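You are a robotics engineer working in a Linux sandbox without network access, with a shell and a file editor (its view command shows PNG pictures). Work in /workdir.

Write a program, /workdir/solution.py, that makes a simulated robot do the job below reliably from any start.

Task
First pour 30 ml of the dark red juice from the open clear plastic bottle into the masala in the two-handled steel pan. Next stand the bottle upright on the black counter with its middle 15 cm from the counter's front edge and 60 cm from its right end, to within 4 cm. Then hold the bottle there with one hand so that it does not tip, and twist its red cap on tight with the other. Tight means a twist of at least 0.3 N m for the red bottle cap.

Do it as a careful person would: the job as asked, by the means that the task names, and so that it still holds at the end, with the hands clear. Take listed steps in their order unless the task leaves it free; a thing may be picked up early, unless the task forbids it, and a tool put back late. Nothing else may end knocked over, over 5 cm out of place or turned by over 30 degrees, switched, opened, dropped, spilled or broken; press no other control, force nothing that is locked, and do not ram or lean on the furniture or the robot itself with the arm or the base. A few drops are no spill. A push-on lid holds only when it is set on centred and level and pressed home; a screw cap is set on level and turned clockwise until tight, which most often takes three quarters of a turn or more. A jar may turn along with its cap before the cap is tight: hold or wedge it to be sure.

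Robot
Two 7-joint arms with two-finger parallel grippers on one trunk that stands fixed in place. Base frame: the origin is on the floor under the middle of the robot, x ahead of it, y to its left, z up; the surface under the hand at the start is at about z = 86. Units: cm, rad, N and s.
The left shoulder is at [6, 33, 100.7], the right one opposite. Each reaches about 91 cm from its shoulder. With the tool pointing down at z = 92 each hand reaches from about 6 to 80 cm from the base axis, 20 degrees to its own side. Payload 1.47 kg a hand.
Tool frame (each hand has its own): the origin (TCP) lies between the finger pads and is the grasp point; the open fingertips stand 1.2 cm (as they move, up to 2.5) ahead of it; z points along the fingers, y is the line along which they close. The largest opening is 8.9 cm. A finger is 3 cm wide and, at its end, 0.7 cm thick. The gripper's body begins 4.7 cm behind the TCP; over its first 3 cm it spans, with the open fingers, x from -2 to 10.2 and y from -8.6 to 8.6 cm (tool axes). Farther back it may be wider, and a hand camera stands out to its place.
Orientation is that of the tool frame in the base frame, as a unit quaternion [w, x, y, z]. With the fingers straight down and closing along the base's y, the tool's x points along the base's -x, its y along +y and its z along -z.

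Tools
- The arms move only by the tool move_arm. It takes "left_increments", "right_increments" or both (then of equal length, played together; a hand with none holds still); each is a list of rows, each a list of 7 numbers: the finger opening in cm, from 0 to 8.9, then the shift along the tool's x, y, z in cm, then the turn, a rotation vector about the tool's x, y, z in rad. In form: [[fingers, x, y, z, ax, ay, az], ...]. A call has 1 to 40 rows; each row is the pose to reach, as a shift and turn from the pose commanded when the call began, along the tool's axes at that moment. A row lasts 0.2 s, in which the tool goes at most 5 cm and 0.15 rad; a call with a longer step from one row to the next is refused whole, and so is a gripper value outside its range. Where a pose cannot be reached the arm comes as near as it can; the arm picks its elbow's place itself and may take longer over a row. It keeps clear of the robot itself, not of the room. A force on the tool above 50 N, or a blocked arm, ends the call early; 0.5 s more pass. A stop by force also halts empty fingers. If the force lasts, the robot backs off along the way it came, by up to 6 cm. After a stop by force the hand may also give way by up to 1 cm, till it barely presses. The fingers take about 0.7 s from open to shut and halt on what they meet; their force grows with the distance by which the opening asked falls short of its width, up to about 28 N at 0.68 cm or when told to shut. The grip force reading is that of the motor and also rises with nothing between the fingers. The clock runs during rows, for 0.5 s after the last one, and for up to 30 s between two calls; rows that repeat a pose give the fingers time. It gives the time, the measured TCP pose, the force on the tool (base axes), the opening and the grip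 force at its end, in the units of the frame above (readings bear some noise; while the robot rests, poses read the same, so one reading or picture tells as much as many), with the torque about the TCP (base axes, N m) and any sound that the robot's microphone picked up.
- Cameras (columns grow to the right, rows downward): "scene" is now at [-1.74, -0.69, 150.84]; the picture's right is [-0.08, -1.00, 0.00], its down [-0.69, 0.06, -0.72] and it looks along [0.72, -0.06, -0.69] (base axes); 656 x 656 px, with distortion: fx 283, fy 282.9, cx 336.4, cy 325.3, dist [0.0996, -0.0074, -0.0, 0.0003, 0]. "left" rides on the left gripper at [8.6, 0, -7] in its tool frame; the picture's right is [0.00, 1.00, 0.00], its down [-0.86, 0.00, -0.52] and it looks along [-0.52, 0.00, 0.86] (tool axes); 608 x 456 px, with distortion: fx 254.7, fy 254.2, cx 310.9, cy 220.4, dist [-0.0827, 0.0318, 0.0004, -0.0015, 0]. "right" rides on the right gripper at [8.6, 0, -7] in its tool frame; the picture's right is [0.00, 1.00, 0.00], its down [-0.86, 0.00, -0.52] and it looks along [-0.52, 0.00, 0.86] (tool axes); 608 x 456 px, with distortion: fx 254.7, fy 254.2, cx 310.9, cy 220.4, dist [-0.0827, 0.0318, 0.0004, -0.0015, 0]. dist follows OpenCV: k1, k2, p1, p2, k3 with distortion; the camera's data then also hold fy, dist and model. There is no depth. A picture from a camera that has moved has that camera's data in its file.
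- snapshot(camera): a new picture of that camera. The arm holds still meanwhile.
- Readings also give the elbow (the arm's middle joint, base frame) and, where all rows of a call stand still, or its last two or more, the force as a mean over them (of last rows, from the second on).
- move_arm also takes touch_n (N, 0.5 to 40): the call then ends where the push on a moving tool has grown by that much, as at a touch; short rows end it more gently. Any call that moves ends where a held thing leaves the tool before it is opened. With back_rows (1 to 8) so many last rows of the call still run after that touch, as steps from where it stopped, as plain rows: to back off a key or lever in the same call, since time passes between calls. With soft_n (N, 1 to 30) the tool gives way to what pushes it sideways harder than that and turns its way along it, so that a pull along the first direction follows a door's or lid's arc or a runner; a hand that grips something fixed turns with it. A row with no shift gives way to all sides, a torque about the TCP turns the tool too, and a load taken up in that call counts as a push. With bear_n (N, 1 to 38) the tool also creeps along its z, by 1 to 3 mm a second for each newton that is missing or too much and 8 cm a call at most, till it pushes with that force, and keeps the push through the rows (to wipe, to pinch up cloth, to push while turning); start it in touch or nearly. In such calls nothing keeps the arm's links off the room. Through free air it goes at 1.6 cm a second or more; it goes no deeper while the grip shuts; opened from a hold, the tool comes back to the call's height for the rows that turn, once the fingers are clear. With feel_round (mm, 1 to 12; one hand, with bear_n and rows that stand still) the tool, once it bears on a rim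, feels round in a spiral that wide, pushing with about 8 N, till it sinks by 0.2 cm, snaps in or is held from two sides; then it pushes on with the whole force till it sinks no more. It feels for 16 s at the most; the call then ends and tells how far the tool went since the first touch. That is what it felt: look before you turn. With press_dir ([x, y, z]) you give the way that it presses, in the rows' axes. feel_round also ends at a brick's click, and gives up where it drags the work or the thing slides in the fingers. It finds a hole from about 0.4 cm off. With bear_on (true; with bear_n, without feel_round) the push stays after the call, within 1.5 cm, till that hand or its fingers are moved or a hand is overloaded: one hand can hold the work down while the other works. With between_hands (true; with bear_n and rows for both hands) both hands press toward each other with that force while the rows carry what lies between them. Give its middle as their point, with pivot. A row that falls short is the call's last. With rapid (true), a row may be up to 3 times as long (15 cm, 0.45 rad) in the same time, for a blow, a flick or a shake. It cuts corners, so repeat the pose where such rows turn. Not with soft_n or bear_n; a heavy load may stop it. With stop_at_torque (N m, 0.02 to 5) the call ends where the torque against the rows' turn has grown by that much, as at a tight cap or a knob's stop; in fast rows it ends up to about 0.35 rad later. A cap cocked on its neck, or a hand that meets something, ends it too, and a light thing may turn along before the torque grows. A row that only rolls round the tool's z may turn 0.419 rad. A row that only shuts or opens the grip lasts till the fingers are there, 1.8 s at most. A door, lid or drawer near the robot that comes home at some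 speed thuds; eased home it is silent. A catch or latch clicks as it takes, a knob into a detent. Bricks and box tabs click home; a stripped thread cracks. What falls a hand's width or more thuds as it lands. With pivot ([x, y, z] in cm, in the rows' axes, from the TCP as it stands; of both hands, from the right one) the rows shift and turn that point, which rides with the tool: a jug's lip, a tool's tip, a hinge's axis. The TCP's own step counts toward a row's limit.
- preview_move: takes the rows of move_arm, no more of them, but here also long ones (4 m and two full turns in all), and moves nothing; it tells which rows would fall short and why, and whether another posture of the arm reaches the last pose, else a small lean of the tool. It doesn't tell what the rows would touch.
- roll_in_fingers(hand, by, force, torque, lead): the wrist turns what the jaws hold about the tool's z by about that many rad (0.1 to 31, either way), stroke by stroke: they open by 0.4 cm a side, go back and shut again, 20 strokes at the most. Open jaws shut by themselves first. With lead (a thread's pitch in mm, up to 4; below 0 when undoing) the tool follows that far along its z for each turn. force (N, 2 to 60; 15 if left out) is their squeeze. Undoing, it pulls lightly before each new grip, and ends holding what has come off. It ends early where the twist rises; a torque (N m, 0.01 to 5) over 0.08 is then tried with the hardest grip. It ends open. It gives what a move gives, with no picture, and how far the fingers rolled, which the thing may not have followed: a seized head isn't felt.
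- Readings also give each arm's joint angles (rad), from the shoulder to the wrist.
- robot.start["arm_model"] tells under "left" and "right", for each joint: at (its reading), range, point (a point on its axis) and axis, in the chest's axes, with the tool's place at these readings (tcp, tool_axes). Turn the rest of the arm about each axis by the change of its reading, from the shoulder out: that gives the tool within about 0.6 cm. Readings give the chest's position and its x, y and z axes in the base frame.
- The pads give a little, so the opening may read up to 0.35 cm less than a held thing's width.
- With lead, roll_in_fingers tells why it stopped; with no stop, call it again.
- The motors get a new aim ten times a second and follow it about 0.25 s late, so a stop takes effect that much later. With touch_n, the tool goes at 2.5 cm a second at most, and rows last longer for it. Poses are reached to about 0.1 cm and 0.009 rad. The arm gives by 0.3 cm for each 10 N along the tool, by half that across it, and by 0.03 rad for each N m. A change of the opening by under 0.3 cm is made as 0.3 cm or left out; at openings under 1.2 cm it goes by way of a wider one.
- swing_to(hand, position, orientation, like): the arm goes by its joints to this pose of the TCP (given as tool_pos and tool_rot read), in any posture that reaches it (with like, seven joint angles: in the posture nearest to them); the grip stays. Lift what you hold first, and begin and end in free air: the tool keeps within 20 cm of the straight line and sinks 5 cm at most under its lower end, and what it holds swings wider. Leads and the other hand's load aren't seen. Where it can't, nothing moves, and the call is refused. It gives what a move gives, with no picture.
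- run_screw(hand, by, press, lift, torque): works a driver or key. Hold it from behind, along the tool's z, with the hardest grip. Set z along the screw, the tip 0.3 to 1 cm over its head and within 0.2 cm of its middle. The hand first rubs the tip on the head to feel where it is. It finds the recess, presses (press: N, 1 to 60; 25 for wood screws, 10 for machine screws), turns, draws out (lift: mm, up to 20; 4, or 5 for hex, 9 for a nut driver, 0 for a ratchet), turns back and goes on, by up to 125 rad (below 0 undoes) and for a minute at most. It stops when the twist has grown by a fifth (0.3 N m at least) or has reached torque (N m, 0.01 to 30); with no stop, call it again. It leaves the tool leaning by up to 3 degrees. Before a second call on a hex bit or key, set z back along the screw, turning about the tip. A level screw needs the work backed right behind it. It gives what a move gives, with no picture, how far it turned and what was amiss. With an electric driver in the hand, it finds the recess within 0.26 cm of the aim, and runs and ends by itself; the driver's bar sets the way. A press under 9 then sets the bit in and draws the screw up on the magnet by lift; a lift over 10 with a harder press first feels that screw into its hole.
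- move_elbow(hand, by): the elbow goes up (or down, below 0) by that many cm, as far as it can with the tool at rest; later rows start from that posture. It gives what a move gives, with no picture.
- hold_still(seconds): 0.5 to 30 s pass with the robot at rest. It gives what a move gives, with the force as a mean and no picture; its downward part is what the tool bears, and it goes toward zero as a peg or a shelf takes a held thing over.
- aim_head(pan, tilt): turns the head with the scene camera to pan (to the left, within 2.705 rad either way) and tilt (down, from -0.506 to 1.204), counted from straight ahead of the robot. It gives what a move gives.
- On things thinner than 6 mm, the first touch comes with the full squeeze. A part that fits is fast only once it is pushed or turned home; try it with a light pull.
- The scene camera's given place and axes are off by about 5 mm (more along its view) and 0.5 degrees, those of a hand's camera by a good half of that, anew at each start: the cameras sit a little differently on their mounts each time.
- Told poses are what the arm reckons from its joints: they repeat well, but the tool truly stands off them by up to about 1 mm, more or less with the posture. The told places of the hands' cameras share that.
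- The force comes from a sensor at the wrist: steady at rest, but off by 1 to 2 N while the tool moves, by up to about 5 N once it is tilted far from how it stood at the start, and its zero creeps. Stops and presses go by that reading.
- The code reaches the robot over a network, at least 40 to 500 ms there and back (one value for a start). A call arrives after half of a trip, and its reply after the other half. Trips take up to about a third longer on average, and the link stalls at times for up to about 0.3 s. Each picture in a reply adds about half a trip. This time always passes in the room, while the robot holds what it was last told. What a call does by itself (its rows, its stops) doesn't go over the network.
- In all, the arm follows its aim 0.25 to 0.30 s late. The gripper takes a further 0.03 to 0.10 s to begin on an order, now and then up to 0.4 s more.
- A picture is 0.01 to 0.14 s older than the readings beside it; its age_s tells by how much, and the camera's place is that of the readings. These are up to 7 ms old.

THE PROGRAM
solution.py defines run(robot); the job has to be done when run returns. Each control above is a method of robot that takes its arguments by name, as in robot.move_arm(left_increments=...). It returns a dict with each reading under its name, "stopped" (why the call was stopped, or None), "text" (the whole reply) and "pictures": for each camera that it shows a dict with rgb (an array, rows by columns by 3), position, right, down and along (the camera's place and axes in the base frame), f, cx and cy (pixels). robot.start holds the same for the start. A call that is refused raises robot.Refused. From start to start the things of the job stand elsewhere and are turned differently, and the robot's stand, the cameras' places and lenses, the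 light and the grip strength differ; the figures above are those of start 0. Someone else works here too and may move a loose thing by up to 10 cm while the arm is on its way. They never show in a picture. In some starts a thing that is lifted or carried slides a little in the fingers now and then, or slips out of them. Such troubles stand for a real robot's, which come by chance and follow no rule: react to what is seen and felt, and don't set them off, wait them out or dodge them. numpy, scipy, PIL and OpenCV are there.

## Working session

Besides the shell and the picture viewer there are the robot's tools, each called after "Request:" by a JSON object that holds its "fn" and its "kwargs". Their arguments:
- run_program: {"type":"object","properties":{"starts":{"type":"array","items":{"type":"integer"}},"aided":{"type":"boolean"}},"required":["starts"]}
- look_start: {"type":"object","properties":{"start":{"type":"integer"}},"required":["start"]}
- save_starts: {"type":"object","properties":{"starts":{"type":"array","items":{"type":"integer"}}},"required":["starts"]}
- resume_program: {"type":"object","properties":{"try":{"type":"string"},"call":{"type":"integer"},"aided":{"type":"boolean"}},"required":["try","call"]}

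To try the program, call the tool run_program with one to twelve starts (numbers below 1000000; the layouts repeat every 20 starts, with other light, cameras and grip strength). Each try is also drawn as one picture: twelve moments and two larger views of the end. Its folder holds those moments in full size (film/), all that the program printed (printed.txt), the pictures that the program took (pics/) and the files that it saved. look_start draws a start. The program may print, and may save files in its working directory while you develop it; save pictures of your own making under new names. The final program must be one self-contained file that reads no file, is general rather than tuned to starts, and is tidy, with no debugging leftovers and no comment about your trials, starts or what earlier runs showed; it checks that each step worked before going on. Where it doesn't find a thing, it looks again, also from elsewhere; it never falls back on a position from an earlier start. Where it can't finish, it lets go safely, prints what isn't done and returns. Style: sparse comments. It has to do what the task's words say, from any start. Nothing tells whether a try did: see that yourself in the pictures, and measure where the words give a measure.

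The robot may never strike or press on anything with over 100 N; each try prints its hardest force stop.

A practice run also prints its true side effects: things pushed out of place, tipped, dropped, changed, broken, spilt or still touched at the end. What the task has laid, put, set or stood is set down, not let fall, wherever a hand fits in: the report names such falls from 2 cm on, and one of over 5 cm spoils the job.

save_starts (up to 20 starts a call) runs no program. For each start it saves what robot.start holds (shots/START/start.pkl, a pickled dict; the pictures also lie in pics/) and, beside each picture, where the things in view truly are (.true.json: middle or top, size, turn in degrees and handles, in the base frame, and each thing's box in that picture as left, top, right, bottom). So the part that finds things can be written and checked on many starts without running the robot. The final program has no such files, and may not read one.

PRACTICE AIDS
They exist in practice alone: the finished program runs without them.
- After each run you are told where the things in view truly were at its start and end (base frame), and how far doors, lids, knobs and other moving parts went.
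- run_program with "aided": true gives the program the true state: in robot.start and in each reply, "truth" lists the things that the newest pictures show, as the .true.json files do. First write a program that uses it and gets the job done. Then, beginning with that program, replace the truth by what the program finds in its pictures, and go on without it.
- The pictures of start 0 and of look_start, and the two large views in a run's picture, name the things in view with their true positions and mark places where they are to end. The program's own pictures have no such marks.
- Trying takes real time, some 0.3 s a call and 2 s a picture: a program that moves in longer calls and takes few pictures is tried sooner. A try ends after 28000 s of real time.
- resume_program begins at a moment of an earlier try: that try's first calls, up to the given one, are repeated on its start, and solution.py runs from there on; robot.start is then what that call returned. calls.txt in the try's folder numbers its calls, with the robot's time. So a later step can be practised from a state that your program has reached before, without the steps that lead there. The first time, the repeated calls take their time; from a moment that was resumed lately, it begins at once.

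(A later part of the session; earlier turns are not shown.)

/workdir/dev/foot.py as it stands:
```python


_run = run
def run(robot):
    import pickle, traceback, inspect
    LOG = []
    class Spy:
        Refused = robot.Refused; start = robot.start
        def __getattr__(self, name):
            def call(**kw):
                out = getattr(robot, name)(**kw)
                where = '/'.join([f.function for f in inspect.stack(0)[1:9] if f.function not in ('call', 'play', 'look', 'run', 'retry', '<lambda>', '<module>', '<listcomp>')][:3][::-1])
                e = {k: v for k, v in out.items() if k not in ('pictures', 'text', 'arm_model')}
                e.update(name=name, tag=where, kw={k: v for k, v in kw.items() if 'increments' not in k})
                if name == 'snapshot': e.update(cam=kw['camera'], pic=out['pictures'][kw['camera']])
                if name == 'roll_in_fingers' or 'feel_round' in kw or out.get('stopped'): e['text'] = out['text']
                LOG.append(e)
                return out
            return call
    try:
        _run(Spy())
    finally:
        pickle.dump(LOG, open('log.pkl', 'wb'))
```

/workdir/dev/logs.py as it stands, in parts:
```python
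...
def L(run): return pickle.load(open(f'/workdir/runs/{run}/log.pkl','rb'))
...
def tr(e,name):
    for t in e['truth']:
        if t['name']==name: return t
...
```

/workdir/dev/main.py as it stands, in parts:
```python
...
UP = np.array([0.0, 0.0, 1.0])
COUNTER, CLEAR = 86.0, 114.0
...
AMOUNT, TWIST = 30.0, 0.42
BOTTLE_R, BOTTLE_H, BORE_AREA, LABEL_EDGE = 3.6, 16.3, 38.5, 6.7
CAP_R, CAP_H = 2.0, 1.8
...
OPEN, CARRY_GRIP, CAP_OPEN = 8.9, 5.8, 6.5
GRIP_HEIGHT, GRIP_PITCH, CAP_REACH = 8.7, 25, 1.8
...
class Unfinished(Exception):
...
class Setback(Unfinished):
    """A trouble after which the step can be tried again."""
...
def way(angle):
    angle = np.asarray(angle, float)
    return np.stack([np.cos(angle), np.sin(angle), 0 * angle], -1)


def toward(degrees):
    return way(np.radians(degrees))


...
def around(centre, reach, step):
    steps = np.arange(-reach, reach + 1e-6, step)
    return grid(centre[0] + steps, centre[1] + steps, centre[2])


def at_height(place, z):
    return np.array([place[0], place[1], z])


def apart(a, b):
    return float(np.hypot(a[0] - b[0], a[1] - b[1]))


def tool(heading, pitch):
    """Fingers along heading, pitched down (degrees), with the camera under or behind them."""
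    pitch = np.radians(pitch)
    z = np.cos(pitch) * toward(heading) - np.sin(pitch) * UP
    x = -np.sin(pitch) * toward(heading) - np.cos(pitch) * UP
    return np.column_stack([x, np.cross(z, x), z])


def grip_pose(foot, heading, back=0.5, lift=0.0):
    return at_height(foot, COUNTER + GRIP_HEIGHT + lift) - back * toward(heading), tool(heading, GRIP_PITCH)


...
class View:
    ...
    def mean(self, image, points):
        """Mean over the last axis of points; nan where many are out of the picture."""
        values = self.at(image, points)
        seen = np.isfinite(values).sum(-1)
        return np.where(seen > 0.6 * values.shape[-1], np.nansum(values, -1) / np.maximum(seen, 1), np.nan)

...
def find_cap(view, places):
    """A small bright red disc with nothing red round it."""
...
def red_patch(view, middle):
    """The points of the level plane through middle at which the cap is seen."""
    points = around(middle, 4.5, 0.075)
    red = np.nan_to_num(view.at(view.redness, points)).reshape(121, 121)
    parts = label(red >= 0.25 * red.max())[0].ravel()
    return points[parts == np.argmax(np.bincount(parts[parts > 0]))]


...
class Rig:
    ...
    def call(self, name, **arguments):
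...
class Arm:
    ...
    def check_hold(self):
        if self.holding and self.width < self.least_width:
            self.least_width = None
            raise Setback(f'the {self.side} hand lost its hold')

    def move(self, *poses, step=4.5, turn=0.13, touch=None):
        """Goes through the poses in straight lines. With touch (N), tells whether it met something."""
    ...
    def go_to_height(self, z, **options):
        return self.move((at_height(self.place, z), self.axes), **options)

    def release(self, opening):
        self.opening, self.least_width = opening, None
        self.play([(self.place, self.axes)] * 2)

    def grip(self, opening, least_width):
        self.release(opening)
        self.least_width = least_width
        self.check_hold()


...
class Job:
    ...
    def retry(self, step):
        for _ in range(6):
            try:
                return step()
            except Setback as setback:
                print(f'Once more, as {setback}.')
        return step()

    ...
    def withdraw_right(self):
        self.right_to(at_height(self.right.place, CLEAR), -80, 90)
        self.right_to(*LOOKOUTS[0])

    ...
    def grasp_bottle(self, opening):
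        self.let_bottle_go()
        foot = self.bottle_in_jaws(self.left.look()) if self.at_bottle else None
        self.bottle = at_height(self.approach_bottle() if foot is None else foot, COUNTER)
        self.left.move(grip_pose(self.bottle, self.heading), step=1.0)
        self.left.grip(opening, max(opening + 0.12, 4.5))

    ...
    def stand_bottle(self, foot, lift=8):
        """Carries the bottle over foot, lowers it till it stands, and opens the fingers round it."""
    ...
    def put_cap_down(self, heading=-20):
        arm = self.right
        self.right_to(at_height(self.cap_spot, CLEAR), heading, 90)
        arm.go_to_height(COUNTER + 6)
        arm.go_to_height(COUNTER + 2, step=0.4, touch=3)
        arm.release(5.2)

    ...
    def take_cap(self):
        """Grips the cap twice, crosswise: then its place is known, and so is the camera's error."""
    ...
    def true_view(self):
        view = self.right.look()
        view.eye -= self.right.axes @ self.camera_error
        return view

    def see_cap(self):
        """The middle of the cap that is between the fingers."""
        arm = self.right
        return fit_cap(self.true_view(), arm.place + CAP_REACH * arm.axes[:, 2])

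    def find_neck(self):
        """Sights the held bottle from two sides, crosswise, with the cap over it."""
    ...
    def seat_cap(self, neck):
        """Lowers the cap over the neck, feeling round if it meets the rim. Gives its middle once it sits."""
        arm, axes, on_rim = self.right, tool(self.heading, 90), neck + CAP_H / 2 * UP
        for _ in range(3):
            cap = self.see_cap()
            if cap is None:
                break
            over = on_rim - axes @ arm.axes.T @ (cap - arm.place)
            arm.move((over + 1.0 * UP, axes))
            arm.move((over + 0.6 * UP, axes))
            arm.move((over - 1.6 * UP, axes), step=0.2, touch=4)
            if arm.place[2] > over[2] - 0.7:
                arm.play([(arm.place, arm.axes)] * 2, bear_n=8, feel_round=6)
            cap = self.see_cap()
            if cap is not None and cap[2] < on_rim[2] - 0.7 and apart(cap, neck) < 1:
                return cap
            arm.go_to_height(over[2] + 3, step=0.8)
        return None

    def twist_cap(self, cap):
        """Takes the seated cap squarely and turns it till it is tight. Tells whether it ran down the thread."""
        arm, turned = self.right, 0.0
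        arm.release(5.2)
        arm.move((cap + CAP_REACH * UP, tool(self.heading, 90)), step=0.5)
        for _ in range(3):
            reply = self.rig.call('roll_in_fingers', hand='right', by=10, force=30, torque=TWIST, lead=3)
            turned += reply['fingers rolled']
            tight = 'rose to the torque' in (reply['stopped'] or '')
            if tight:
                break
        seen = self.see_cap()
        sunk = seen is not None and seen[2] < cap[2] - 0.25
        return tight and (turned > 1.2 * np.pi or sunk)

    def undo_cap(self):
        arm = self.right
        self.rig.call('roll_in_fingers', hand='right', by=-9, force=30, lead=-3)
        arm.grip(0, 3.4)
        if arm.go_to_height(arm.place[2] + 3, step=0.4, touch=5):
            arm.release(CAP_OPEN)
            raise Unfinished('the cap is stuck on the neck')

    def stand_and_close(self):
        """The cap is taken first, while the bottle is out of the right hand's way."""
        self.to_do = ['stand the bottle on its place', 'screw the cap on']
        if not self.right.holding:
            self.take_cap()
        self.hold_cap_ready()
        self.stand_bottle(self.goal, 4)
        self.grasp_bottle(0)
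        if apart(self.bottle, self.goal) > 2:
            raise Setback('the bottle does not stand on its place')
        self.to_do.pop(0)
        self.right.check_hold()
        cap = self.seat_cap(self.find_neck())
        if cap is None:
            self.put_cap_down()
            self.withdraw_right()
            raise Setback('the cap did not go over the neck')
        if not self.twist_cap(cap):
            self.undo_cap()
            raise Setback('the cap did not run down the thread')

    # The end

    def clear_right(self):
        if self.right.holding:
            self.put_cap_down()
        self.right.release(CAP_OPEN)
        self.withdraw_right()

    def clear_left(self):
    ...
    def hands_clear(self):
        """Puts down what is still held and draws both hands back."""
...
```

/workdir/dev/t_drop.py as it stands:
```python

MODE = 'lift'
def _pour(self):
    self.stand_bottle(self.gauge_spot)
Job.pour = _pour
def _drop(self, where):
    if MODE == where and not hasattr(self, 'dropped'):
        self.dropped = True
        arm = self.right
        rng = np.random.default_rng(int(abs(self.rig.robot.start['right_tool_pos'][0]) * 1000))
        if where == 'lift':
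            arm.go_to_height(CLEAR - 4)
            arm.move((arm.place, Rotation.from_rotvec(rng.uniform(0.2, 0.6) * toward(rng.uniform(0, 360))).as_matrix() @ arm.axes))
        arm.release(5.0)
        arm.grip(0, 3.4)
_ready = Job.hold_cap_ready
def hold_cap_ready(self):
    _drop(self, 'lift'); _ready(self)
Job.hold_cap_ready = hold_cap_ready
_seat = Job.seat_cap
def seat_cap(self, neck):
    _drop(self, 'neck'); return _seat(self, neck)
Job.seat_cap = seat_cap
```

Request:
{"fn": "run_program", "kwargs": {"starts": [1,2,3,4,5,6], "aided": true}}

```text
start 1: the program ran to its end; ended at 211 s after 129 calls; force stops 0; side effects: none; picture: runs/023_start1/film.png
truly, at the start (base frame, cm): clear bottle middle [44.1, 11.9, 94.1], turned -38.0 degrees; kadai pan middle [72.4, 26.0, 90.8], turned -90.0 degrees; granite counter top [43.0, 25.0, 86.0], turned -90.0 degrees; red bottle cap middle [43.0, -12.0, 86.9], turned -90.0 degrees; cumin cup middle [61.3, 5.1, 88.5], turned -90.0 degrees; mustard cup middle [65.2, 9.9, 88.5], turned -90.0 degrees; garam masala cup middle [63.5, -0.8, 88.5], turned -90.0 degrees
truly, at the end (base frame, cm): clear bottle middle [44.3, 1.4, 94.1], turned -36.0 degrees; kadai pan middle [72.4, 26.0, 90.8], turned -90.0 degrees; granite counter top [43.0, 25.0, 86.0], turned -90.0 degrees; red bottle cap middle [44.3, 1.4, 101.8], turned 98.0 degrees; cumin cup middle [61.3, 5.1, 88.5], turned -90.0 degrees; mustard cup middle [65.2, 9.9, 88.5], turned -90.0 degrees; garam masala cup middle [63.5, -0.8, 88.5], turned -90.0 degrees; chilli cup middle [67.4, 4.1, 88.5], turned -90.0 degrees; round spice box middle [67.4, 4.1, 89.0], turned -90.0 degrees; cucumber middle [61.6, -38.7, 87.7], turned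 -83.0 degrees; coriander cup middle [71.3, 8.9, 88.5], turned -90.0 degrees; spice box lid middle [62.6, -20.1, 87.4], turned -90.0 degrees; black pepper cup middle [69.6, -1.7, 88.4], turned -90.0 degrees; spice spoon middle [73.7, 1.9, 90.7], turned -110.0 degrees; turmeric cup middle [73.5, 3.1, 88.5], turned -90.0 degrees
Once more, as the right hand lost its hold.
Once more, as the cap did not lie upright.

start 2: the program ran to its end; ended at 161 s after 99 calls; force stops 0; side effects: none; picture: runs/023_start2/film.png
truly, at the start (base frame, cm): clear bottle middle [37.6, 4.4, 94.1], turned 154.0 degrees; kadai pan middle [77.4, 21.0, 90.8], turned -90.0 degrees; granite counter top [48.0, 20.0, 86.0], turned -90.0 degrees; red bottle cap middle [48.0, -17.0, 86.9], turned -90.0 degrees
truly, at the end (base frame, cm): clear bottle middle [48.6, -3.3, 94.1], turned 156.0 degrees; kadai pan middle [77.4, 21.0, 90.8], turned -90.0 degrees; granite counter top [48.0, 20.0, 86.0], turned -90.0 degrees; red bottle cap middle [48.6, -3.3, 101.8], turned -50.0 degrees; cumin cup middle [66.3, 0.1, 88.5], turned -90.0 degrees; mustard cup middle [70.2, 4.9, 88.5], turned -90.0 degrees; garam masala cup middle [68.5, -5.8, 88.5], turned -90.0 degrees; chilli cup middle [72.4, -0.9, 88.5], turned -90.0 degrees; round spice box middle [72.4, -0.9, 89.0], turned -90.0 degrees; coriander cup middle [76.3, 3.9, 88.5], turned -90.0 degrees; black pepper cup middle [74.6, -6.7, 88.4], turned -90.0 degrees; spice spoon middle [78.7, -3.1, 90.7], turned -110.0 degrees; spice box lid middle [67.6, -25.1, 87.4], turned -90.0 degrees; cucumber middle [66.6, -43.7, 87.7], turned -83.0 degrees; turmeric cup middle [78.5, -1.9, 88.5], turned -90.0 degrees
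Once more, as the right hand lost its hold.

start 3: the program ran to its end; ended at 165 s after 97 calls; force stops 0; side effects: none; picture: runs/023_start3/film.png
truly, at the start (base frame, cm): clear bottle middle [45.0, 10.6, 94.1], turned 173.0 degrees; kadai pan middle [67.4, 16.0, 90.8], turned -90.0 degrees; granite counter top [38.0, 15.0, 86.0], turned -90.0 degrees; red bottle cap middle [38.0, -22.0, 86.9], turned -90.0 degrees
truly, at the end (base frame, cm): clear bottle middle [39.8, -8.7, 94.1], turned -175.0 degrees; kadai pan middle [67.4, 16.0, 90.8], turned -90.0 degrees; granite counter top [38.0, 15.0, 86.0], turned -90.0 degrees; red bottle cap middle [39.8, -8.7, 101.8], turned -38.0 degrees; cumin cup middle [56.3, -5.0, 88.5], turned -90.0 degrees; mustard cup middle [60.2, -0.1, 88.5], turned -90.0 degrees; garam masala cup middle [58.5, -10.8, 88.5], turned -90.0 degrees; spice box lid middle [57.6, -30.1, 87.4], turned -90.0 degrees; chilli cup middle [62.4, -5.9, 88.5], turned -90.0 degrees; round spice box middle [62.4, -5.9, 89.0], turned -90.0 degrees; cucumber middle [56.6, -48.7, 87.7], turned -83.0 degrees; coriander cup middle [66.3, -1.1, 88.5], turned -90.0 degrees; black pepper cup middle [64.6, -11.7, 88.4], turned -90.0 degrees; spice spoon middle [68.7, -8.1, 90.7], turned -110.0 degrees; turmeric cup middle [68.5, -6.9, 88.5], turned -90.0 degrees; yellow bottle cap middle [82.3, -27.0, 105.7], turned -15.0 degrees
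Once more, as the right hand lost its hold.

start 4: the program ran to its end; ended at 259 s after 124 calls; force stops 0; side effects: none; picture: runs/023_start4/film.png
truly, at the start (base frame, cm): clear bottle middle [36.7, -7.2, 94.1], turned -88.0 degrees; kadai pan middle [77.4, 16.0, 90.8], turned -90.0 degrees; granite counter top [48.0, 15.0, 86.0], turned -90.0 degrees; red bottle cap middle [48.0, -22.0, 86.9], turned -90.0 degrees
truly, at the end (base frame, cm): clear bottle middle [48.6, -6.9, 94.1], turned -76.0 degrees; kadai pan middle [77.4, 16.0, 90.8], turned -90.0 degrees; granite counter top [48.0, 15.0, 86.0], turned -90.0 degrees; red bottle cap middle [48.6, -6.9, 101.8], turned -174.0 degrees; cumin cup middle [66.3, -5.0, 88.5], turned -90.0 degrees; mustard cup middle [70.2, -0.1, 88.5], turned -90.0 degrees; garam masala cup middle [68.5, -10.8, 88.5], turned -90.0 degrees; chilli cup middle [72.4, -5.9, 88.5], turned -90.0 degrees; round spice box middle [72.4, -5.9, 89.0], turned -90.0 degrees; coriander cup middle [76.3, -1.1, 88.5], turned -90.0 degrees; black pepper cup middle [74.6, -11.7, 88.4], turned -90.0 degrees; spice box lid middle [67.6, -30.1, 87.4], turned -90.0 degrees; spice spoon middle [78.7, -8.1, 90.7], turned -110.0 degrees; turmeric cup middle [78.5, -6.9, 88.5], turned -90.0 degrees; cucumber middle [66.6, -48.7, 87.7], turned -83.0 degrees
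Once more, as the right hand lost its hold.
Once more, as the right hand lost its hold.

start 5: the program ran to its end; ended at 87 s after 62 calls; force stops 0; side effects: kokum bottle/cap tipped; picture: runs/023_start5/film.png
truly, at the start (base frame, cm): clear bottle middle [46.4, 6.4, 94.1], turned 71.0 degrees; kadai pan middle [77.4, 16.0, 90.8], turned -90.0 degrees; granite counter top [48.0, 15.0, 86.0], turned -90.0 degrees; red bottle cap middle [48.0, -22.0, 86.9], turned -90.0 degrees
truly, at the end (base frame, cm): clear bottle middle [49.1, 5.3, 94.1], turned 69.0 degrees; kadai pan middle [77.4, 16.0, 90.8], turned -90.0 degrees; granite counter top [48.0, 15.0, 86.0], turned -90.0 degrees; cumin cup middle [66.3, -5.0, 88.5], turned -90.0 degrees; mustard cup middle [70.2, -0.1, 88.5], turned -90.0 degrees; spice box lid middle [67.6, -30.1, 87.4], turned -90.0 degrees; chilli cup middle [72.4, -5.9, 88.5], turned -90.0 degrees; round spice box middle [72.4, -5.9, 89.0], turned -90.0 degrees; garam masala cup middle [68.5, -10.8, 88.5], turned -90.0 degrees; coriander cup middle [76.3, -1.1, 88.5], turned -90.0 degrees; cucumber middle [66.6, -48.7, 87.7], turned -83.0 degrees
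Once more, as the right hand lost its hold.
Stopped, as the cap cannot be found. Not done: stand the bottle on its place, screw the cap on.

start 6: the program ran to its end; ended at 251 s after 145 calls; force stops 0; side effects: none; picture: runs/023_start6/film.png
truly, at the start (base frame, cm): clear bottle middle [51.7, 12.1, 94.1], turned -97.0 degrees; kadai pan middle [72.4, 21.0, 90.8], turned -90.0 degrees; granite counter top [43.0, 20.0, 86.0], turned -90.0 degrees; red bottle cap middle [43.0, -17.0, 86.9], turned -90.0 degrees; cumin cup middle [61.3, 0.0, 88.5], turned -90.0 degrees; garam masala cup middle [63.5, -5.8, 88.5], turned -90.0 degrees; mustard cup middle [65.2, 4.9, 88.5], turned -90.0 degrees; spice box lid middle [62.6, -25.1, 87.4], turned -90.0 degrees; chilli cup middle [67.4, -0.9, 88.5], turned -90.0 degrees
truly, at the end (base frame, cm): clear bottle middle [44.1, -1.9, 94.1], turned -115.0 degrees; kadai pan middle [72.4, 21.0, 90.8], turned -90.0 degrees; granite counter top [43.0, 20.0, 86.0], turned -90.0 degrees; red bottle cap middle [44.1, -1.9, 101.8], turned 73.0 degrees; cumin cup middle [61.3, 0.0, 88.5], turned -90.0 degrees; mustard cup middle [65.2, 4.9, 88.5], turned -90.0 degrees; garam masala cup middle [63.5, -5.8, 88.5], turned -90.0 degrees; chilli cup middle [67.4, -0.9, 88.5], turned -90.0 degrees; round spice box middle [67.4, -0.9, 89.0], turned -90.0 degrees; spice box lid middle [62.3, -24.8, 87.4], turned -88.0 degrees; cucumber middle [61.6, -43.7, 87.7], turned -83.0 degrees; coriander cup middle [71.3, 3.9, 88.5], turned -90.0 degrees; black pepper cup middle [69.6, -6.7, 88.4], turned -90.0 degrees; spice spoon middle [73.7, -3.1, 90.7], turned -110.0 degrees; turmeric cup middle [73.5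, -1.9, 88.5], turned -90.0 degrees
Once more, as the right hand lost its hold.
Once more, as the cap did not lie upright.
Once more, as the cap did not lie upright.
```

```bash
cd /workdir/dev; cat > c4.py <<'E'
import sys,glob,os
from logs import *
for d in sorted(sum([glob.glob(f'../runs/{a}*') for a in sys.argv[1:]],[])):
    run=os.path.basename(d); log=L(run); print(run); prev=None
    for i,e in enumerate(log):
        if 'pic' in e and 'truth' in e:
            c=tr(e,'red bottle cap')
            cur=c and (tuple(np.round(c['centre'],1)),round(c['tilt']))
            if 'cap' in e['tag'] and 'seat' not in e['tag'] and 'twist' not in e['tag'] and (cur!=prev or 'search' in e['tag']): print('  ',i,e['tag'][-30:],e['cam'],cur and (np.array(cur[0]).tolist(),cur[1]))
            prev=cur
        if e.get('stopped') and ('cap' in e['tag']) and 'seat' not in e['tag'] and e['name']=='move_arm': print('  ',i,e['tag'][-30:],e['right_tool_pos'],e['stopped'][:60])
E
python c4.py 023_start4 023_start5 023_start6 023_start1
```

```text
023_start1
   26 approach_cap/search_cap/search scene ([43.0, -12.0, 86.9], 0)
   39 stand_and_close/take_cap right ([43.0, -12.5, 86.9], 0)
   46 approach_cap/search_cap/search scene ([52.6, -8.4, 86.9], 180)
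   58 put_cap_down/go_to_height/move [44.27, -14.47, 88.75] stopped in row 10 (right hand): the force on the tool change
   64 turn_cap_over/tumble_cap/move [44.32, -16.43, 88.56] stopped in row 8 (right hand): the force on the tool changed
   70 turn_cap_over/tumble_cap/move [44.33, -15.48, 88.61] stopped in row 10 (right hand): the force on the tool change
   75 approach_cap/search_cap/search scene ([44.3, -14.3, 86.9], 0)
   88 stand_and_close/take_cap right ([44.3, -14.7, 86.9], 0)
023_start4
   26 approach_cap/search_cap/search scene ([48.0, -22.0, 86.9], 0)
   39 stand_and_close/take_cap right ([47.9, -22.1, 86.9], 0)
   46 approach_cap/search_cap/search scene ([42.6, -23.1, 86.9], 180)
   58 put_cap_down/go_to_height/move [48.85, -22.87, 88.67] stopped in row 11 (right hand): the force on the tool change
   64 turn_cap_over/tumble_cap/move [48.82, -24.98, 88.63] stopped in row 7 (right hand): the force on the tool changed
   70 turn_cap_over/tumble_cap/move [48.93, -24.13, 90.33] stopped in row 5 (right hand): the held thing left the tool;
   72 approach_cap/search_cap/search scene ([48.3, -22.9, 86.9], 0)
023_start5
   26 approach_cap/search_cap/search scene ([48.0, -22.0, 86.9], 0)
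   39 stand_and_close/take_cap right ([48.1, -22.1, 86.9], 0)
   46 approach_cap/search_cap/search scene None
   47 approach_cap/search_cap/search right None
   49 approach_cap/search_cap/search scene None
   50 approach_cap/search_cap/search right None
   52 approach_cap/search_cap/search scene None
   53 approach_cap/search_cap/search right None
   55 approach_cap/search_cap/search scene None
   56 approach_cap/search_cap/search right None
023_start6
   26 approach_cap/search_cap/search scene ([43.0, -17.0, 86.9], 0)
   39 stand_and_close/take_cap right ([43.3, -16.9, 86.9], 0)
   46 approach_cap/search_cap/search scene ([59.0, -22.2, 87.3], 180)
   58 put_cap_down/go_to_height/move [44.3, -18.2, 88.71] stopped in row 11 (right hand): the force on the tool change
   64 turn_cap_over/tumble_cap/move [44.23, -19.54, 89.67] stopped in row 7 (right hand): the force on the tool changed
   69 approach_cap/search_cap/search scene ([43.8, -17.3, 88.0], 90)
   81 put_cap_down/go_to_height/move [44.23, -18.34, 88.71] stopped in row 11 (right hand): the force on the tool change
   87 turn_cap_over/tumble_cap/move [44.3, -19.55, 88.47] stopped in row 11 (right hand): the force on the tool change
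   92 approach_cap/search_cap/search scene ([44.3, -18.3, 86.9], 0)
   105 stand_and_close/take_cap right ([44.6, -18.1, 86.9], 0)
```

```bash
cd /workdir/dev; sed -i "s/^MODE = 'lift'/MODE = 'neck'/" t_drop.py; cat main.py t_drop.py foot.py > ../solution.py
```

```text
(no output)
```

Request:
{"fn": "run_program", "kwargs": {"starts": [7,8,10], "aided": true}}

```text
start 7: the program ran to its end; ended at 119 s after 84 calls; force stops 0; side effects: none; picture: runs/024_start7/film.png
truly, at the start (base frame, cm): clear bottle middle [43.2, 11.5, 94.1], turned -127.0 degrees; kadai pan middle [72.4, 26.0, 90.8], turned -90.0 degrees; granite counter top [43.0, 25.0, 86.0], turned -90.0 degrees; red bottle cap middle [43.0, -12.0, 86.9], turned -90.0 degrees
truly, at the end (base frame, cm): clear bottle middle [44.0, 26.4, 94.1], turned -121.0 degrees; kadai pan middle [72.4, 26.0, 90.8], turned -90.0 degrees; granite counter top [43.0, 25.0, 86.0], turned -90.0 degrees; red bottle cap middle [44.0, 26.4, 102.1], turned -47.0 degrees; cucumber middle [61.6, -38.7, 87.7], turned -83.0 degrees; spice box lid middle [62.6, -20.1, 87.4], turned -90.0 degrees; fish head middle [70.7, 50.5, 87.7]; mustard cup middle [65.2, 9.9, 88.5], turned -90.0 degrees; large fish steak middle [74.8, 44.7, 87.1]; cumin cup middle [61.3, 5.0, 88.5], turned -90.0 degrees
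Once more, as the right hand lost its hold.
Stopped, as the right hand cannot reach [ 57.   5. 114.]. Not done: stand the bottle on its place, screw the cap on.

start 8: the program ran to its end; ended at 118 s after 84 calls; force stops 0; side effects: none; picture: runs/024_start8/film.png
truly, at the start (base frame, cm): clear bottle middle [46.0, 7.8, 94.1], turned -103.0 degrees; kadai pan middle [77.4, 21.0, 90.8], turned -90.0 degrees; granite counter top [48.0, 20.0, 86.0], turned -90.0 degrees; red bottle cap middle [48.0, -17.0, 86.9], turned -90.0 degrees
truly, at the end (base frame, cm): clear bottle middle [48.7, -2.2, 94.1], turned -104.0 degrees; kadai pan middle [77.4, 21.0, 90.8], turned -90.0 degrees; granite counter top [48.0, 20.0, 86.0], turned -90.0 degrees; red bottle cap middle [48.7, -2.2, 102.1], turned -41.0 degrees; cumin cup middle [66.3, 0.0, 88.5], turned -90.0 degrees; mustard cup middle [70.2, 4.9, 88.5], turned -90.0 degrees; garam masala cup middle [68.5, -5.8, 88.5], turned -90.0 degrees; chilli cup middle [72.4, -0.9, 88.5], turned -90.0 degrees; round spice box middle [72.4, -0.9, 89.0], turned -90.0 degrees; coriander cup middle [76.3, 3.9, 88.5], turned -90.0 degrees; black pepper cup middle [74.6, -6.7, 88.4], turned -90.0 degrees; spice spoon middle [78.7, -3.1, 90.7], turned -110.0 degrees; spice box lid middle [67.6, -25.1, 87.4], turned -90.0 degrees; cucumber middle [66.6, -43.7, 87.7], turned -83.0 degrees; turmeric cup middle [78.5, -1.9, 88.5], turned -90.0 degrees
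Once more, as the right hand lost its hold.
Stopped, as the cap cannot be found. Not done: stand the bottle on its place, screw the cap on.

start 10: the program ran to its end; ended at 156 s after 109 calls; force stops 0; side effects: none; picture: runs/024_start10/film.png
truly, at the start (base frame, cm): clear bottle middle [33.8, -2.5, 94.1], turned 60.0 degrees; kadai pan middle [72.4, 16.0, 90.8], turned -90.0 degrees; granite counter top [43.0, 15.0, 86.0], turned -90.0 degrees; red bottle cap middle [43.0, -22.0, 86.9], turned -90.0 degrees; cumin cup middle [61.3, -4.9, 88.5], turned -90.0 degrees; garam masala cup middle [63.5, -10.8, 88.5], turned -90.0 degrees; spice box lid middle [62.6, -30.1, 87.4], turned -90.0 degrees; mustard cup middle [65.2, -0.1, 88.5], turned -90.0 degrees
truly, at the end (base frame, cm): clear bottle middle [43.6, 25.5, 94.1], turned 67.0 degrees; kadai pan middle [72.4, 16.0, 90.8], turned -90.0 degrees; granite counter top [43.0, 15.0, 86.0], turned -90.0 degrees; red bottle cap middle [43.6, 25.1, 102.5], turned -54.0 degrees; spice box lid middle [62.6, -30.1, 87.4], turned -90.0 degrees; fish head middle [70.7, 40.5, 87.7]; cucumber middle [61.6, -48.7, 87.7], turned -83.0 degrees; large fish steak middle [74.8, 34.7, 87.1]; garam masala cup middle [63.5, -10.8, 88.5], turned -90.0 degrees
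Once more, as the right hand lost its hold.
Stopped, as the right hand cannot reach [ 57.  19. 114.]. Not done: stand the bottle on its place, screw the cap on.
```

```bash
cd /workdir/dev; python c4.py 024 | cut -c1-110 | head -50
```

```text
024_start10
   26 approach_cap/search_cap/search scene ([43.0, -22.0, 86.9], 0)
   39 stand_and_close/take_cap right ([42.8, -22.0, 86.9], 0)
   64 approach_cap/search_cap/search scene ([43.6, -8.2, 102.4], 28)
   65 approach_cap/search_cap/search right ([43.6, -8.2, 102.4], 28)
   67 approach_cap/search_cap/search scene ([43.5, -8.3, 102.4], 30)
   68 approach_cap/search_cap/search right ([43.5, -8.3, 102.4], 30)
   70 approach_cap/search_cap/search scene ([43.5, -8.3, 102.3], 30)
   71 approach_cap/search_cap/search right ([43.5, -8.3, 102.4], 30)
   88 nd_close/take_cap/approach_cap right ([43.5, 15.6, 102.6], 33)
   91 approach_cap/search_cap/search scene ([43.5, 15.6, 102.6], 33)
024_start7
   26 approach_cap/search_cap/search scene ([43.0, -12.0, 86.9], 0)
   64 approach_cap/search_cap/search scene ([44.1, 2.6, 102.1], 0)
024_start8
   26 approach_cap/search_cap/search scene ([48.0, -17.0, 86.9], 0)
   39 stand_and_close/take_cap right ([47.9, -17.2, 86.9], 0)
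   66 approach_cap/search_cap/search scene ([48.7, -2.2, 102.1], 0)
   67 approach_cap/search_cap/search right ([48.7, -2.2, 102.1], 0)
   69 approach_cap/search_cap/search scene ([48.7, -2.2, 102.1], 0)
   70 approach_cap/search_cap/search right ([48.7, -2.2, 102.1], 0)
   72 approach_cap/search_cap/search scene ([48.7, -2.2, 102.1], 0)
   73 approach_cap/search_cap/search right ([48.7, -2.2, 102.1], 0)
   75 approach_cap/search_cap/search scene ([48.7, -2.2, 102.1], 0)
   76 approach_cap/search_cap/search right ([48.7, -2.2, 102.1], 0)
```

```bash
cd /workdir/dev; python - <<'E'
s=open('main.py').read()
def rep(a,b):
    global s
    assert s.count(a)==1,(s.count(a),a)
    s=s.replace(a,b)
a=s.index('    def twist_cap(self'); b=s.index('    # The end')
s=s[:a]+'''    def twist_cap(self, cap):
        """Takes the seated cap squarely and turns it till it is tight; a cocked one is undone."""
        arm, turned = self.right, 0.0
        arm.release(5.2)
        arm.move((cap + CAP_REACH * UP, tool(self.heading, 90)), step=0.5)
        for _ in range(3):
            reply = self.rig.call('roll_in_fingers', hand='right', by=10, force=30, torque=TWIST, lead=3)
            turned += reply['fingers rolled']
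            if 'rose to the torque' in (reply['stopped'] or ''):
                seen = self.see_cap()
                if turned > 1.2 * np.pi or (seen is not None and seen[2] < cap[2] - 0.25):
                    return
                break
        self.rig.call('roll_in_fingers', hand='right', by=-9, force=30, lead=-3)
        arm.grip(0, 3.4)
        raise Setback('the cap did not run down the thread')

    def clear_neck(self):
        """Takes the cap back to the counter, from the fingers or from the neck if it has fallen onto that."""
        arm, top = self.right, at_height(self.bottle, COUNTER + BOTTLE_H)
        if not arm.holding:
            arm.release(CAP_OPEN)
            arm.move((top + 8 * UP, tool(self.heading, 90)))
            view = self.true_view()
            if find_cap(view, around(top - CAP_H / 2 * UP, 2, 0.25)) is not None:
                middle = red_patch(view, top).mean(0)
                arm.move((middle + 5 * UP, arm.axes))
                arm.move((middle + 1.5 * UP, arm.axes), step=0.5, touch=4)
                arm.grip(0, 3.4)
        if arm.holding:
            if arm.go_to_height(top[2] + 6, step=0.4, touch=5):
                arm.release(CAP_OPEN)
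                raise Unfinished('the cap is stuck on the neck')
            self.put_cap_down()
        self.withdraw_right()

    def stand_and_close(self):
        """The cap is taken first, while the bottle is out of the right hand's way."""
        self.to_do = ['stand the bottle on its place', 'screw the cap on']
        if not self.right.holding:
            self.take_cap()
        self.hold_cap_ready()
        self.stand_bottle(self.goal, 4)
        self.grasp_bottle(0)
        if apart(self.bottle, self.goal) > 2:
            raise Setback('the bottle does not stand on its place')
        self.to_do.pop(0)
        self.right.check_hold()
        try:
            self.twist_cap(self.seat_cap(self.find_neck()))
        except Setback:
            self.clear_neck()
            raise

'''+s[b:]
rep('''            arm.go_to_height(over[2] + 3, step=0.8)
        return None
''','''            arm.go_to_height(over[2] + 3, step=0.8)
        raise Setback('the cap did not go over the neck')
''')
open('main.py','w').write(s)
E
cat >> t_drop.py <<'E'
_clear = Job.clear_neck
_fc = find_cap
def clear_neck(self):
    _clear(self)
Job.clear_neck = clear_neck
E
cat main.py t_drop.py foot.py > ../solution.py
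```

```text
(no output)
```

Request:
{"fn": "run_program", "kwargs": {"starts": [7,10,13,16], "aided": true}}

```text
start 7: the program ran to its end; ended at 108 s after 80 calls; force stops 0; side effects: kokum bottle/cap tipped; picture: runs/025_start7/film.png
truly, at the start (base frame, cm): clear bottle middle [43.2, 11.5, 94.1], turned -127.0 degrees; kadai pan middle [72.4, 26.0, 90.8], turned -90.0 degrees; granite counter top [43.0, 25.0, 86.0], turned -90.0 degrees; red bottle cap middle [43.0, -12.0, 86.9], turned -90.0 degrees
truly, at the end (base frame, cm): clear bottle middle [44.3, 2.5, 94.1], turned -119.0 degrees; kadai pan middle [72.4, 26.0, 90.8], turned -90.0 degrees; granite counter top [43.0, 25.0, 86.0], turned -90.0 degrees; red bottle cap middle [45.1, 2.5, 102.4], turned -30.0 degrees; cumin cup middle [61.3, 5.0, 88.5], turned -90.0 degrees; mustard cup middle [65.2, 9.9, 88.5], turned -90.0 degrees; garam masala cup middle [63.5, -0.8, 88.5], turned -90.0 degrees; chilli cup middle [67.4, 4.1, 88.5], turned -90.0 degrees; round spice box middle [67.4, 4.1, 89.0], turned -90.0 degrees; cucumber middle [61.6, -38.7, 87.7], turned -83.0 degrees; coriander cup middle [71.3, 8.9, 88.5], turned -90.0 degrees; spice box lid middle [62.6, -20.1, 87.4], turned -90.0 degrees; black pepper cup middle [69.6, -1.7, 88.4], turned -90.0 degrees; spice spoon middle [73.7, 1.9, 90.7], turned -110.0 degrees; turmeric cup middle [73.5, 3.1, 88.5], turned -90.0 degrees
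Stopped, as the cap is stuck on the neck. Not done: screw the cap on.

start 10: the program ran to its end; ended at 232 s after 142 calls; force stops 0; side effects: none; picture: runs/025_start10/film.png
truly, at the start (base frame, cm): clear bottle middle [33.8, -2.5, 94.1], turned 60.0 degrees; kadai pan middle [72.4, 16.0, 90.8], turned -90.0 degrees; granite counter top [43.0, 15.0, 86.0], turned -90.0 degrees; red bottle cap middle [43.0, -22.0, 86.9], turned -90.0 degrees; cumin cup middle [61.3, -4.9, 88.5], turned -90.0 degrees; garam masala cup middle [63.5, -10.8, 88.5], turned -90.0 degrees; spice box lid middle [62.6, -30.1, 87.4], turned -90.0 degrees; mustard cup middle [65.2, -0.1, 88.5], turned -90.0 degrees
truly, at the end (base frame, cm): clear bottle middle [43.4, -7.5, 94.1], turned 64.0 degrees; kadai pan middle [72.4, 16.0, 90.8], turned -90.0 degrees; granite counter top [43.0, 15.0, 86.0], turned -90.0 degrees; red bottle cap middle [43.4, -7.5, 101.8], turned 32.0 degrees; cumin cup middle [61.3, -4.9, 88.5], turned -90.0 degrees; mustard cup middle [65.2, -0.1, 88.5], turned -90.0 degrees; garam masala cup middle [63.5, -10.8, 88.5], turned -90.0 degrees; chilli cup middle [67.4, -5.9, 88.5], turned -90.0 degrees; spice box lid middle [62.6, -30.1, 87.4], turned -90.0 degrees; round spice box middle [67.4, -5.9, 89.0], turned -90.0 degrees; coriander cup middle [71.3, -1.1, 88.5], turned -90.0 degrees; cucumber middle [61.6, -48.7, 87.7], turned -83.0 degrees; black pepper cup middle [69.6, -11.7, 88.4], turned -90.0 degrees; spice spoon middle [73.7, -8.1, 90.7], turned -110.0 degrees; turmeric cup middle [73.5, -6.9, 88.5], turned -90.0 degrees
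Once more, as the right hand lost its hold.

start 13: the program ran to its end; ended at 272 s after 138 calls; force stops 0; side effects: none; picture: runs/025_start13/film.png
truly, at the start (base frame, cm): clear bottle middle [38.2, 14.9, 94.1], turned -177.0 degrees; kadai pan middle [72.4, 26.0, 90.8], turned -90.0 degrees; granite counter top [43.0, 25.0, 86.0], turned -90.0 degrees; red bottle cap middle [43.0, -12.0, 86.9], turned -90.0 degrees; cumin cup middle [61.3, 5.1, 88.5], turned -90.0 degrees; garam masala cup middle [63.5, -0.8, 88.5], turned -90.0 degrees; mustard cup middle [65.2, 9.9, 88.5], turned -90.0 degrees
truly, at the end (base frame, cm): clear bottle middle [43.7, 2.5, 94.1], turned -176.0 degrees; kadai pan middle [72.4, 26.0, 90.8], turned -90.0 degrees; granite counter top [43.0, 25.0, 86.0], turned -90.0 degrees; red bottle cap middle [43.7, 2.5, 101.8], turned -60.0 degrees; cumin cup middle [61.3, 5.1, 88.5], turned -90.0 degrees; mustard cup middle [65.2, 9.9, 88.5], turned -90.0 degrees; garam masala cup middle [63.5, -0.8, 88.5], turned -90.0 degrees; chilli cup middle [67.4, 4.1, 88.5], turned -90.0 degrees; round spice box middle [67.4, 4.1, 89.0], turned -90.0 degrees; cucumber middle [61.6, -38.7, 87.7], turned -83.0 degrees; coriander cup middle [71.3, 8.9, 88.5], turned -90.0 degrees; spice box lid middle [62.6, -20.1, 87.4], turned -90.0 degrees; black pepper cup middle [69.6, -1.7, 88.4], turned -90.0 degrees; spice spoon middle [73.7, 1.9, 90.7], turned -110.0 degrees; turmeric cup middle [73.5, 3.1, 88.5], turned -90.0 degrees
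Once more, as the right hand lost its hold.

start 16: the program ran to its end; ended at 222 s after 146 calls; force stops 0; side effects: none; picture: runs/025_start16/film.png
truly, at the start (base frame, cm): clear bottle middle [32.2, 9.0, 94.1], turned -174.0 degrees; kadai pan middle [72.4, 16.0, 90.8], turned -90.0 degrees; granite counter top [43.0, 15.0, 86.0], turned -90.0 degrees; red bottle cap middle [43.0, -22.0, 86.9], turned -90.0 degrees; cumin cup middle [61.3, -5.0, 88.5], turned -90.0 degrees; garam masala cup middle [63.5, -10.8, 88.5], turned -90.0 degrees
truly, at the end (base frame, cm): clear bottle middle [44.0, -6.0, 94.1], turned -146.0 degrees; kadai pan middle [72.4, 16.0, 90.8], turned -90.0 degrees; granite counter top [43.0, 15.0, 86.0], turned -90.0 degrees; red bottle cap middle [44.0, -6.0, 101.8], turned 39.0 degrees; cumin cup middle [61.3, -5.0, 88.5], turned -90.0 degrees; mustard cup middle [65.2, -0.1, 88.5], turned -90.0 degrees; garam masala cup middle [63.5, -10.8, 88.5], turned -90.0 degrees; chilli cup middle [67.4, -5.9, 88.5], turned -90.0 degrees; round spice box middle [67.4, -5.9, 89.0], turned -90.0 degrees; spice box lid middle [62.6, -30.1, 87.4], turned -90.0 degrees; coriander cup middle [71.3, -1.1, 88.5], turned -90.0 degrees; black pepper cup middle [69.6, -11.7, 88.4], turned -90.0 degrees; cucumber middle [61.6, -48.7, 87.7], turned -83.0 degrees; spice spoon middle [73.7, -8.1, 90.7], turned -110.0 degrees; turmeric cup middle [73.5, -6.9, 88.5], turned -90.0 degrees
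Once more, as the right hand lost its hold.
```

```bash
cd /workdir/dev; python - <<'E'
from logs import *
for run in ('025_start7','025_start10','025_start13','025_start16'):
  log=L(run); print(run)
  for i,e in enumerate(log):
    if 'clear_neck' in e['tag'] and 'put_cap' not in e['tag'] and 'withdraw' not in e['tag']:
        if 'pic' in e: c=tr(e,'red bottle cap'); print(i,'  pic',c['centre'],c['tilt'])
        else: print(i,e['tag'][-25:],e['right_tool_pos'],e['right_gripper_width'],e['right_ft_force'],(e.get('stopped') or '')[:50])
E
```

```text
025_start7
65 r_neck/clear_neck/release [44.4, 2.63, 108.97] 6.53 [0.4, 0.3, 0.4] 
66 lear_neck/clear_neck/move [44.28, 2.74, 110.23] 6.53 [0.1, 0.2, 0.2] 
67   pic [45.2, 2.7, 102.4] 43
68 lear_neck/clear_neck/move [45.06, 2.56, 107.4] 6.53 [0.0, 0.2, -0.1] 
69 lear_neck/clear_neck/move [45.1, 2.69, 103.75] 6.53 [0.1, 0.2, 0.1] 
70 clear_neck/grip/release [45.07, 2.7, 103.86] 4.13 [-0.6, 0.3, 2.0] 
71 ar_neck/go_to_height/move [45.08, 2.61, 103.92] 4.13 [0.0, 0.2, 0.0] stopped in row 3 (right hand): the force on the to
72 r_neck/clear_neck/release [45.08, 2.61, 103.92] 6.48 [0.1, -0.2, -0.1] 
025_start10
63 r_neck/clear_neck/release [43.51, -7.99, 109.04] 6.51 [-0.1, -0.3, 0.0] 
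64 lear_neck/clear_neck/move [43.38, -7.44, 110.4] 6.51 [-0.2, -0.1, -0.1] 
65   pic [43.8, -8.5, 102.3] 37
66 lear_neck/clear_neck/move [43.69, -8.32, 107.3] 6.51 [-0.1, -0.1, 0.2] 
67 lear_neck/clear_neck/move [43.67, -8.3, 103.68] 6.51 [-0.2, -0.1, -0.1] 
68 clear_neck/grip/release [43.64, -8.3, 103.72] 3.96 [-0.3, -0.2, 0.0] 
69 ar_neck/go_to_height/move [43.63, -8.3, 108.29] 3.96 [0.0, 0.0, -0.3] 
025_start13
65 r_neck/clear_neck/release [43.73, 2.34, 109.02] 6.52 [-0.2, 0.2, 0.3] 
66 lear_neck/clear_neck/move [43.79, 2.21, 110.32] 6.52 [-0.2, 0.2, -0.1] 
67   pic [50.5, -9.9, 86.9] 0
025_start16
65 r_neck/clear_neck/release [44.11, -6.14, 109.02] 6.53 [-0.2, -0.3, 0.9] 
66 lear_neck/clear_neck/move [44.12, -6.61, 110.31] 6.53 [-0.1, 0.0, 0.7] 
67   pic [44.0, -6.4, 102.4] 27
68 lear_neck/clear_neck/move [43.95, -6.41, 107.4] 6.53 [0.7, 0.0, 1.4] 
69 lear_neck/clear_neck/move [44.02, -6.4, 103.69] 6.53 [0.0, -0.1, 0.7] 
70 clear_neck/grip/release [44.02, -6.4, 103.7] 4.04 [0.3, 0.1, 0.6] 
71 ar_neck/go_to_height/move [44.01, -6.39, 108.31] 4.04 [0.3, 0.1, 0.5] 
```

```bash
cd /workdir/dev; python - <<'E'
s=open('main.py').read()
a=s.index('        if not arm.holding:\n            arm.release(CAP_OPEN)\n            arm.move((top + 8'); b=s.index('    def stand_and_close')
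s=s[:a]+'''        for heading in (self.heading, self.heading - 90, self.heading - 45):
            if not arm.holding:
                arm.release(CAP_OPEN)
                arm.move((top + 8 * UP, arm.axes), (top + 8 * UP, tool(heading, 90)))
                view = self.true_view()
                if find_cap(view, around(top - CAP_H / 2 * UP, 2, 0.25)) is None:
                    return self.withdraw_right()
                arm.move((red_patch(view, top).mean(0) + 5 * UP, arm.axes))
                arm.go_to_height(top[2] + 1.5, step=0.5, touch=4)
                arm.grip(0, 3.4)
            if not arm.go_to_height(top[2] + 6, step=0.4, touch=8):
                self.put_cap_down()
                return self.withdraw_right()
            arm.release(CAP_OPEN)
        raise Unfinished('the cap is stuck on the neck')

'''+s[b:]
open('main.py','w').write(s)
E
cat > e11.py <<'E'

def run(robot):
    job = Job(robot)
    job.corner, job.inward, job.leftward = np.array([29., -58, 86]), toward(0), toward(90)
    job.goal = job.corner + [15, 60, 0]; job.gauge_spot = job.goal + [0, 13, 0]; job.cap_spot = job.goal - [0, 16, 0]
    job.heading = -70; job.bottle = np.array([44.3, 2.5, 86]); job.at_bottle = True; job.left.opening = 0; job.left.least_width = 4.5
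    job.camera_error = np.zeros(3)
    try:
        job.clear_neck()
        job.retry(job.stand_and_close)
    except Unfinished as e:
        print(e)
    job.hands_clear()
E
cat main.py e11.py foot.py > ../solution.py
```

```text
(no output)
```

Request:
{"fn": "resume_program", "kwargs": {"try": "025_start7", "call": 66, "aided": true}}

```text
start 7: the program ran to its end; ended at 127 s after 23 calls; force stops 0; side effects: none; picture: runs/026_start7/film.png
truly, at the start (base frame, cm): clear bottle middle [43.2, 11.5, 94.1], turned -127.0 degrees; kadai pan middle [72.4, 26.0, 90.8], turned -90.0 degrees; granite counter top [43.0, 25.0, 86.0], turned -90.0 degrees; red bottle cap middle [43.0, -12.0, 86.9], turned -90.0 degrees
truly, at the end (base frame, cm): clear bottle middle [44.6, 2.6, 94.1], turned -117.0 degrees; kadai pan middle [72.4, 26.0, 90.8], turned -90.0 degrees; granite counter top [43.0, 25.0, 86.0], turned -90.0 degrees; cumin cup middle [61.3, 5.0, 88.5], turned -90.0 degrees; mustard cup middle [65.2, 9.9, 88.5], turned -90.0 degrees; garam masala cup middle [63.5, -0.8, 88.5], turned -90.0 degrees; red bottle cap middle [50.1, -18.1, 86.9], turned 91.0 degrees; chilli cup middle [67.4, 4.1, 88.5], turned -90.0 degrees; round spice box middle [67.4, 4.1, 89.0], turned -90.0 degrees; cucumber middle [61.6, -38.7, 87.7], turned -83.0 degrees; coriander cup middle [71.3, 8.9, 88.5], turned -90.0 degrees; spice box lid middle [62.6, -20.1, 87.4], turned -90.0 degrees; black pepper cup middle [69.6, -1.7, 88.4], turned -90.0 degrees; spice spoon middle [73.7, 1.9, 90.7], turned -110.0 degrees; turmeric cup middle [73.5, 3.1, 88.5], turned -90.0 degrees
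the right hand lost its hold
```

```bash
cd /workdir/dev; cat > t_move.py <<'E'

_survey = Job.survey
def survey(self):
    _survey(self)
    self.rng = np.random.default_rng(int(abs(self.rig.robot.start['right_tool_pos'][0]) * 1000))
    self.bottle = self.bottle + 9 * toward(self.rng.uniform(0, 360))
    self.pan = self.pan + 9 * toward(self.rng.uniform(0, 360))
Job.survey = survey
_sc = Job.search_cap
def search_cap(self):
    c = _sc(self)
    if not hasattr(self, 'c1'):
        self.c1 = 1; c = c + 9 * toward(self.rng.uniform(0, 360))
    return c
Job.search_cap = search_cap
def lift_bottle(self, lift):
    if not (self.bottle_lifted and self.left.holding):
        self.grasp_bottle(CARRY_GRIP)
        self.bottle_lifted = True
        self.left.move(grip_pose(self.bottle, self.heading, lift=1.5), step=0.8)
        self.n = getattr(self, 'n', 0) + 1
        if self.n in (1, 3, 5):
            self.left.release(8.0)
            self.left.move(grip_pose(self.bottle, self.heading, lift=lift))
            self.left.grip(CARRY_GRIP, CARRY_GRIP + 0.12)
        self.left.move(grip_pose(self.bottle, self.heading, lift=lift))
Job.lift_bottle = lift_bottle
E
cat main.py t_move.py foot.py > ../solution.py
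```

```text
(no output)
```

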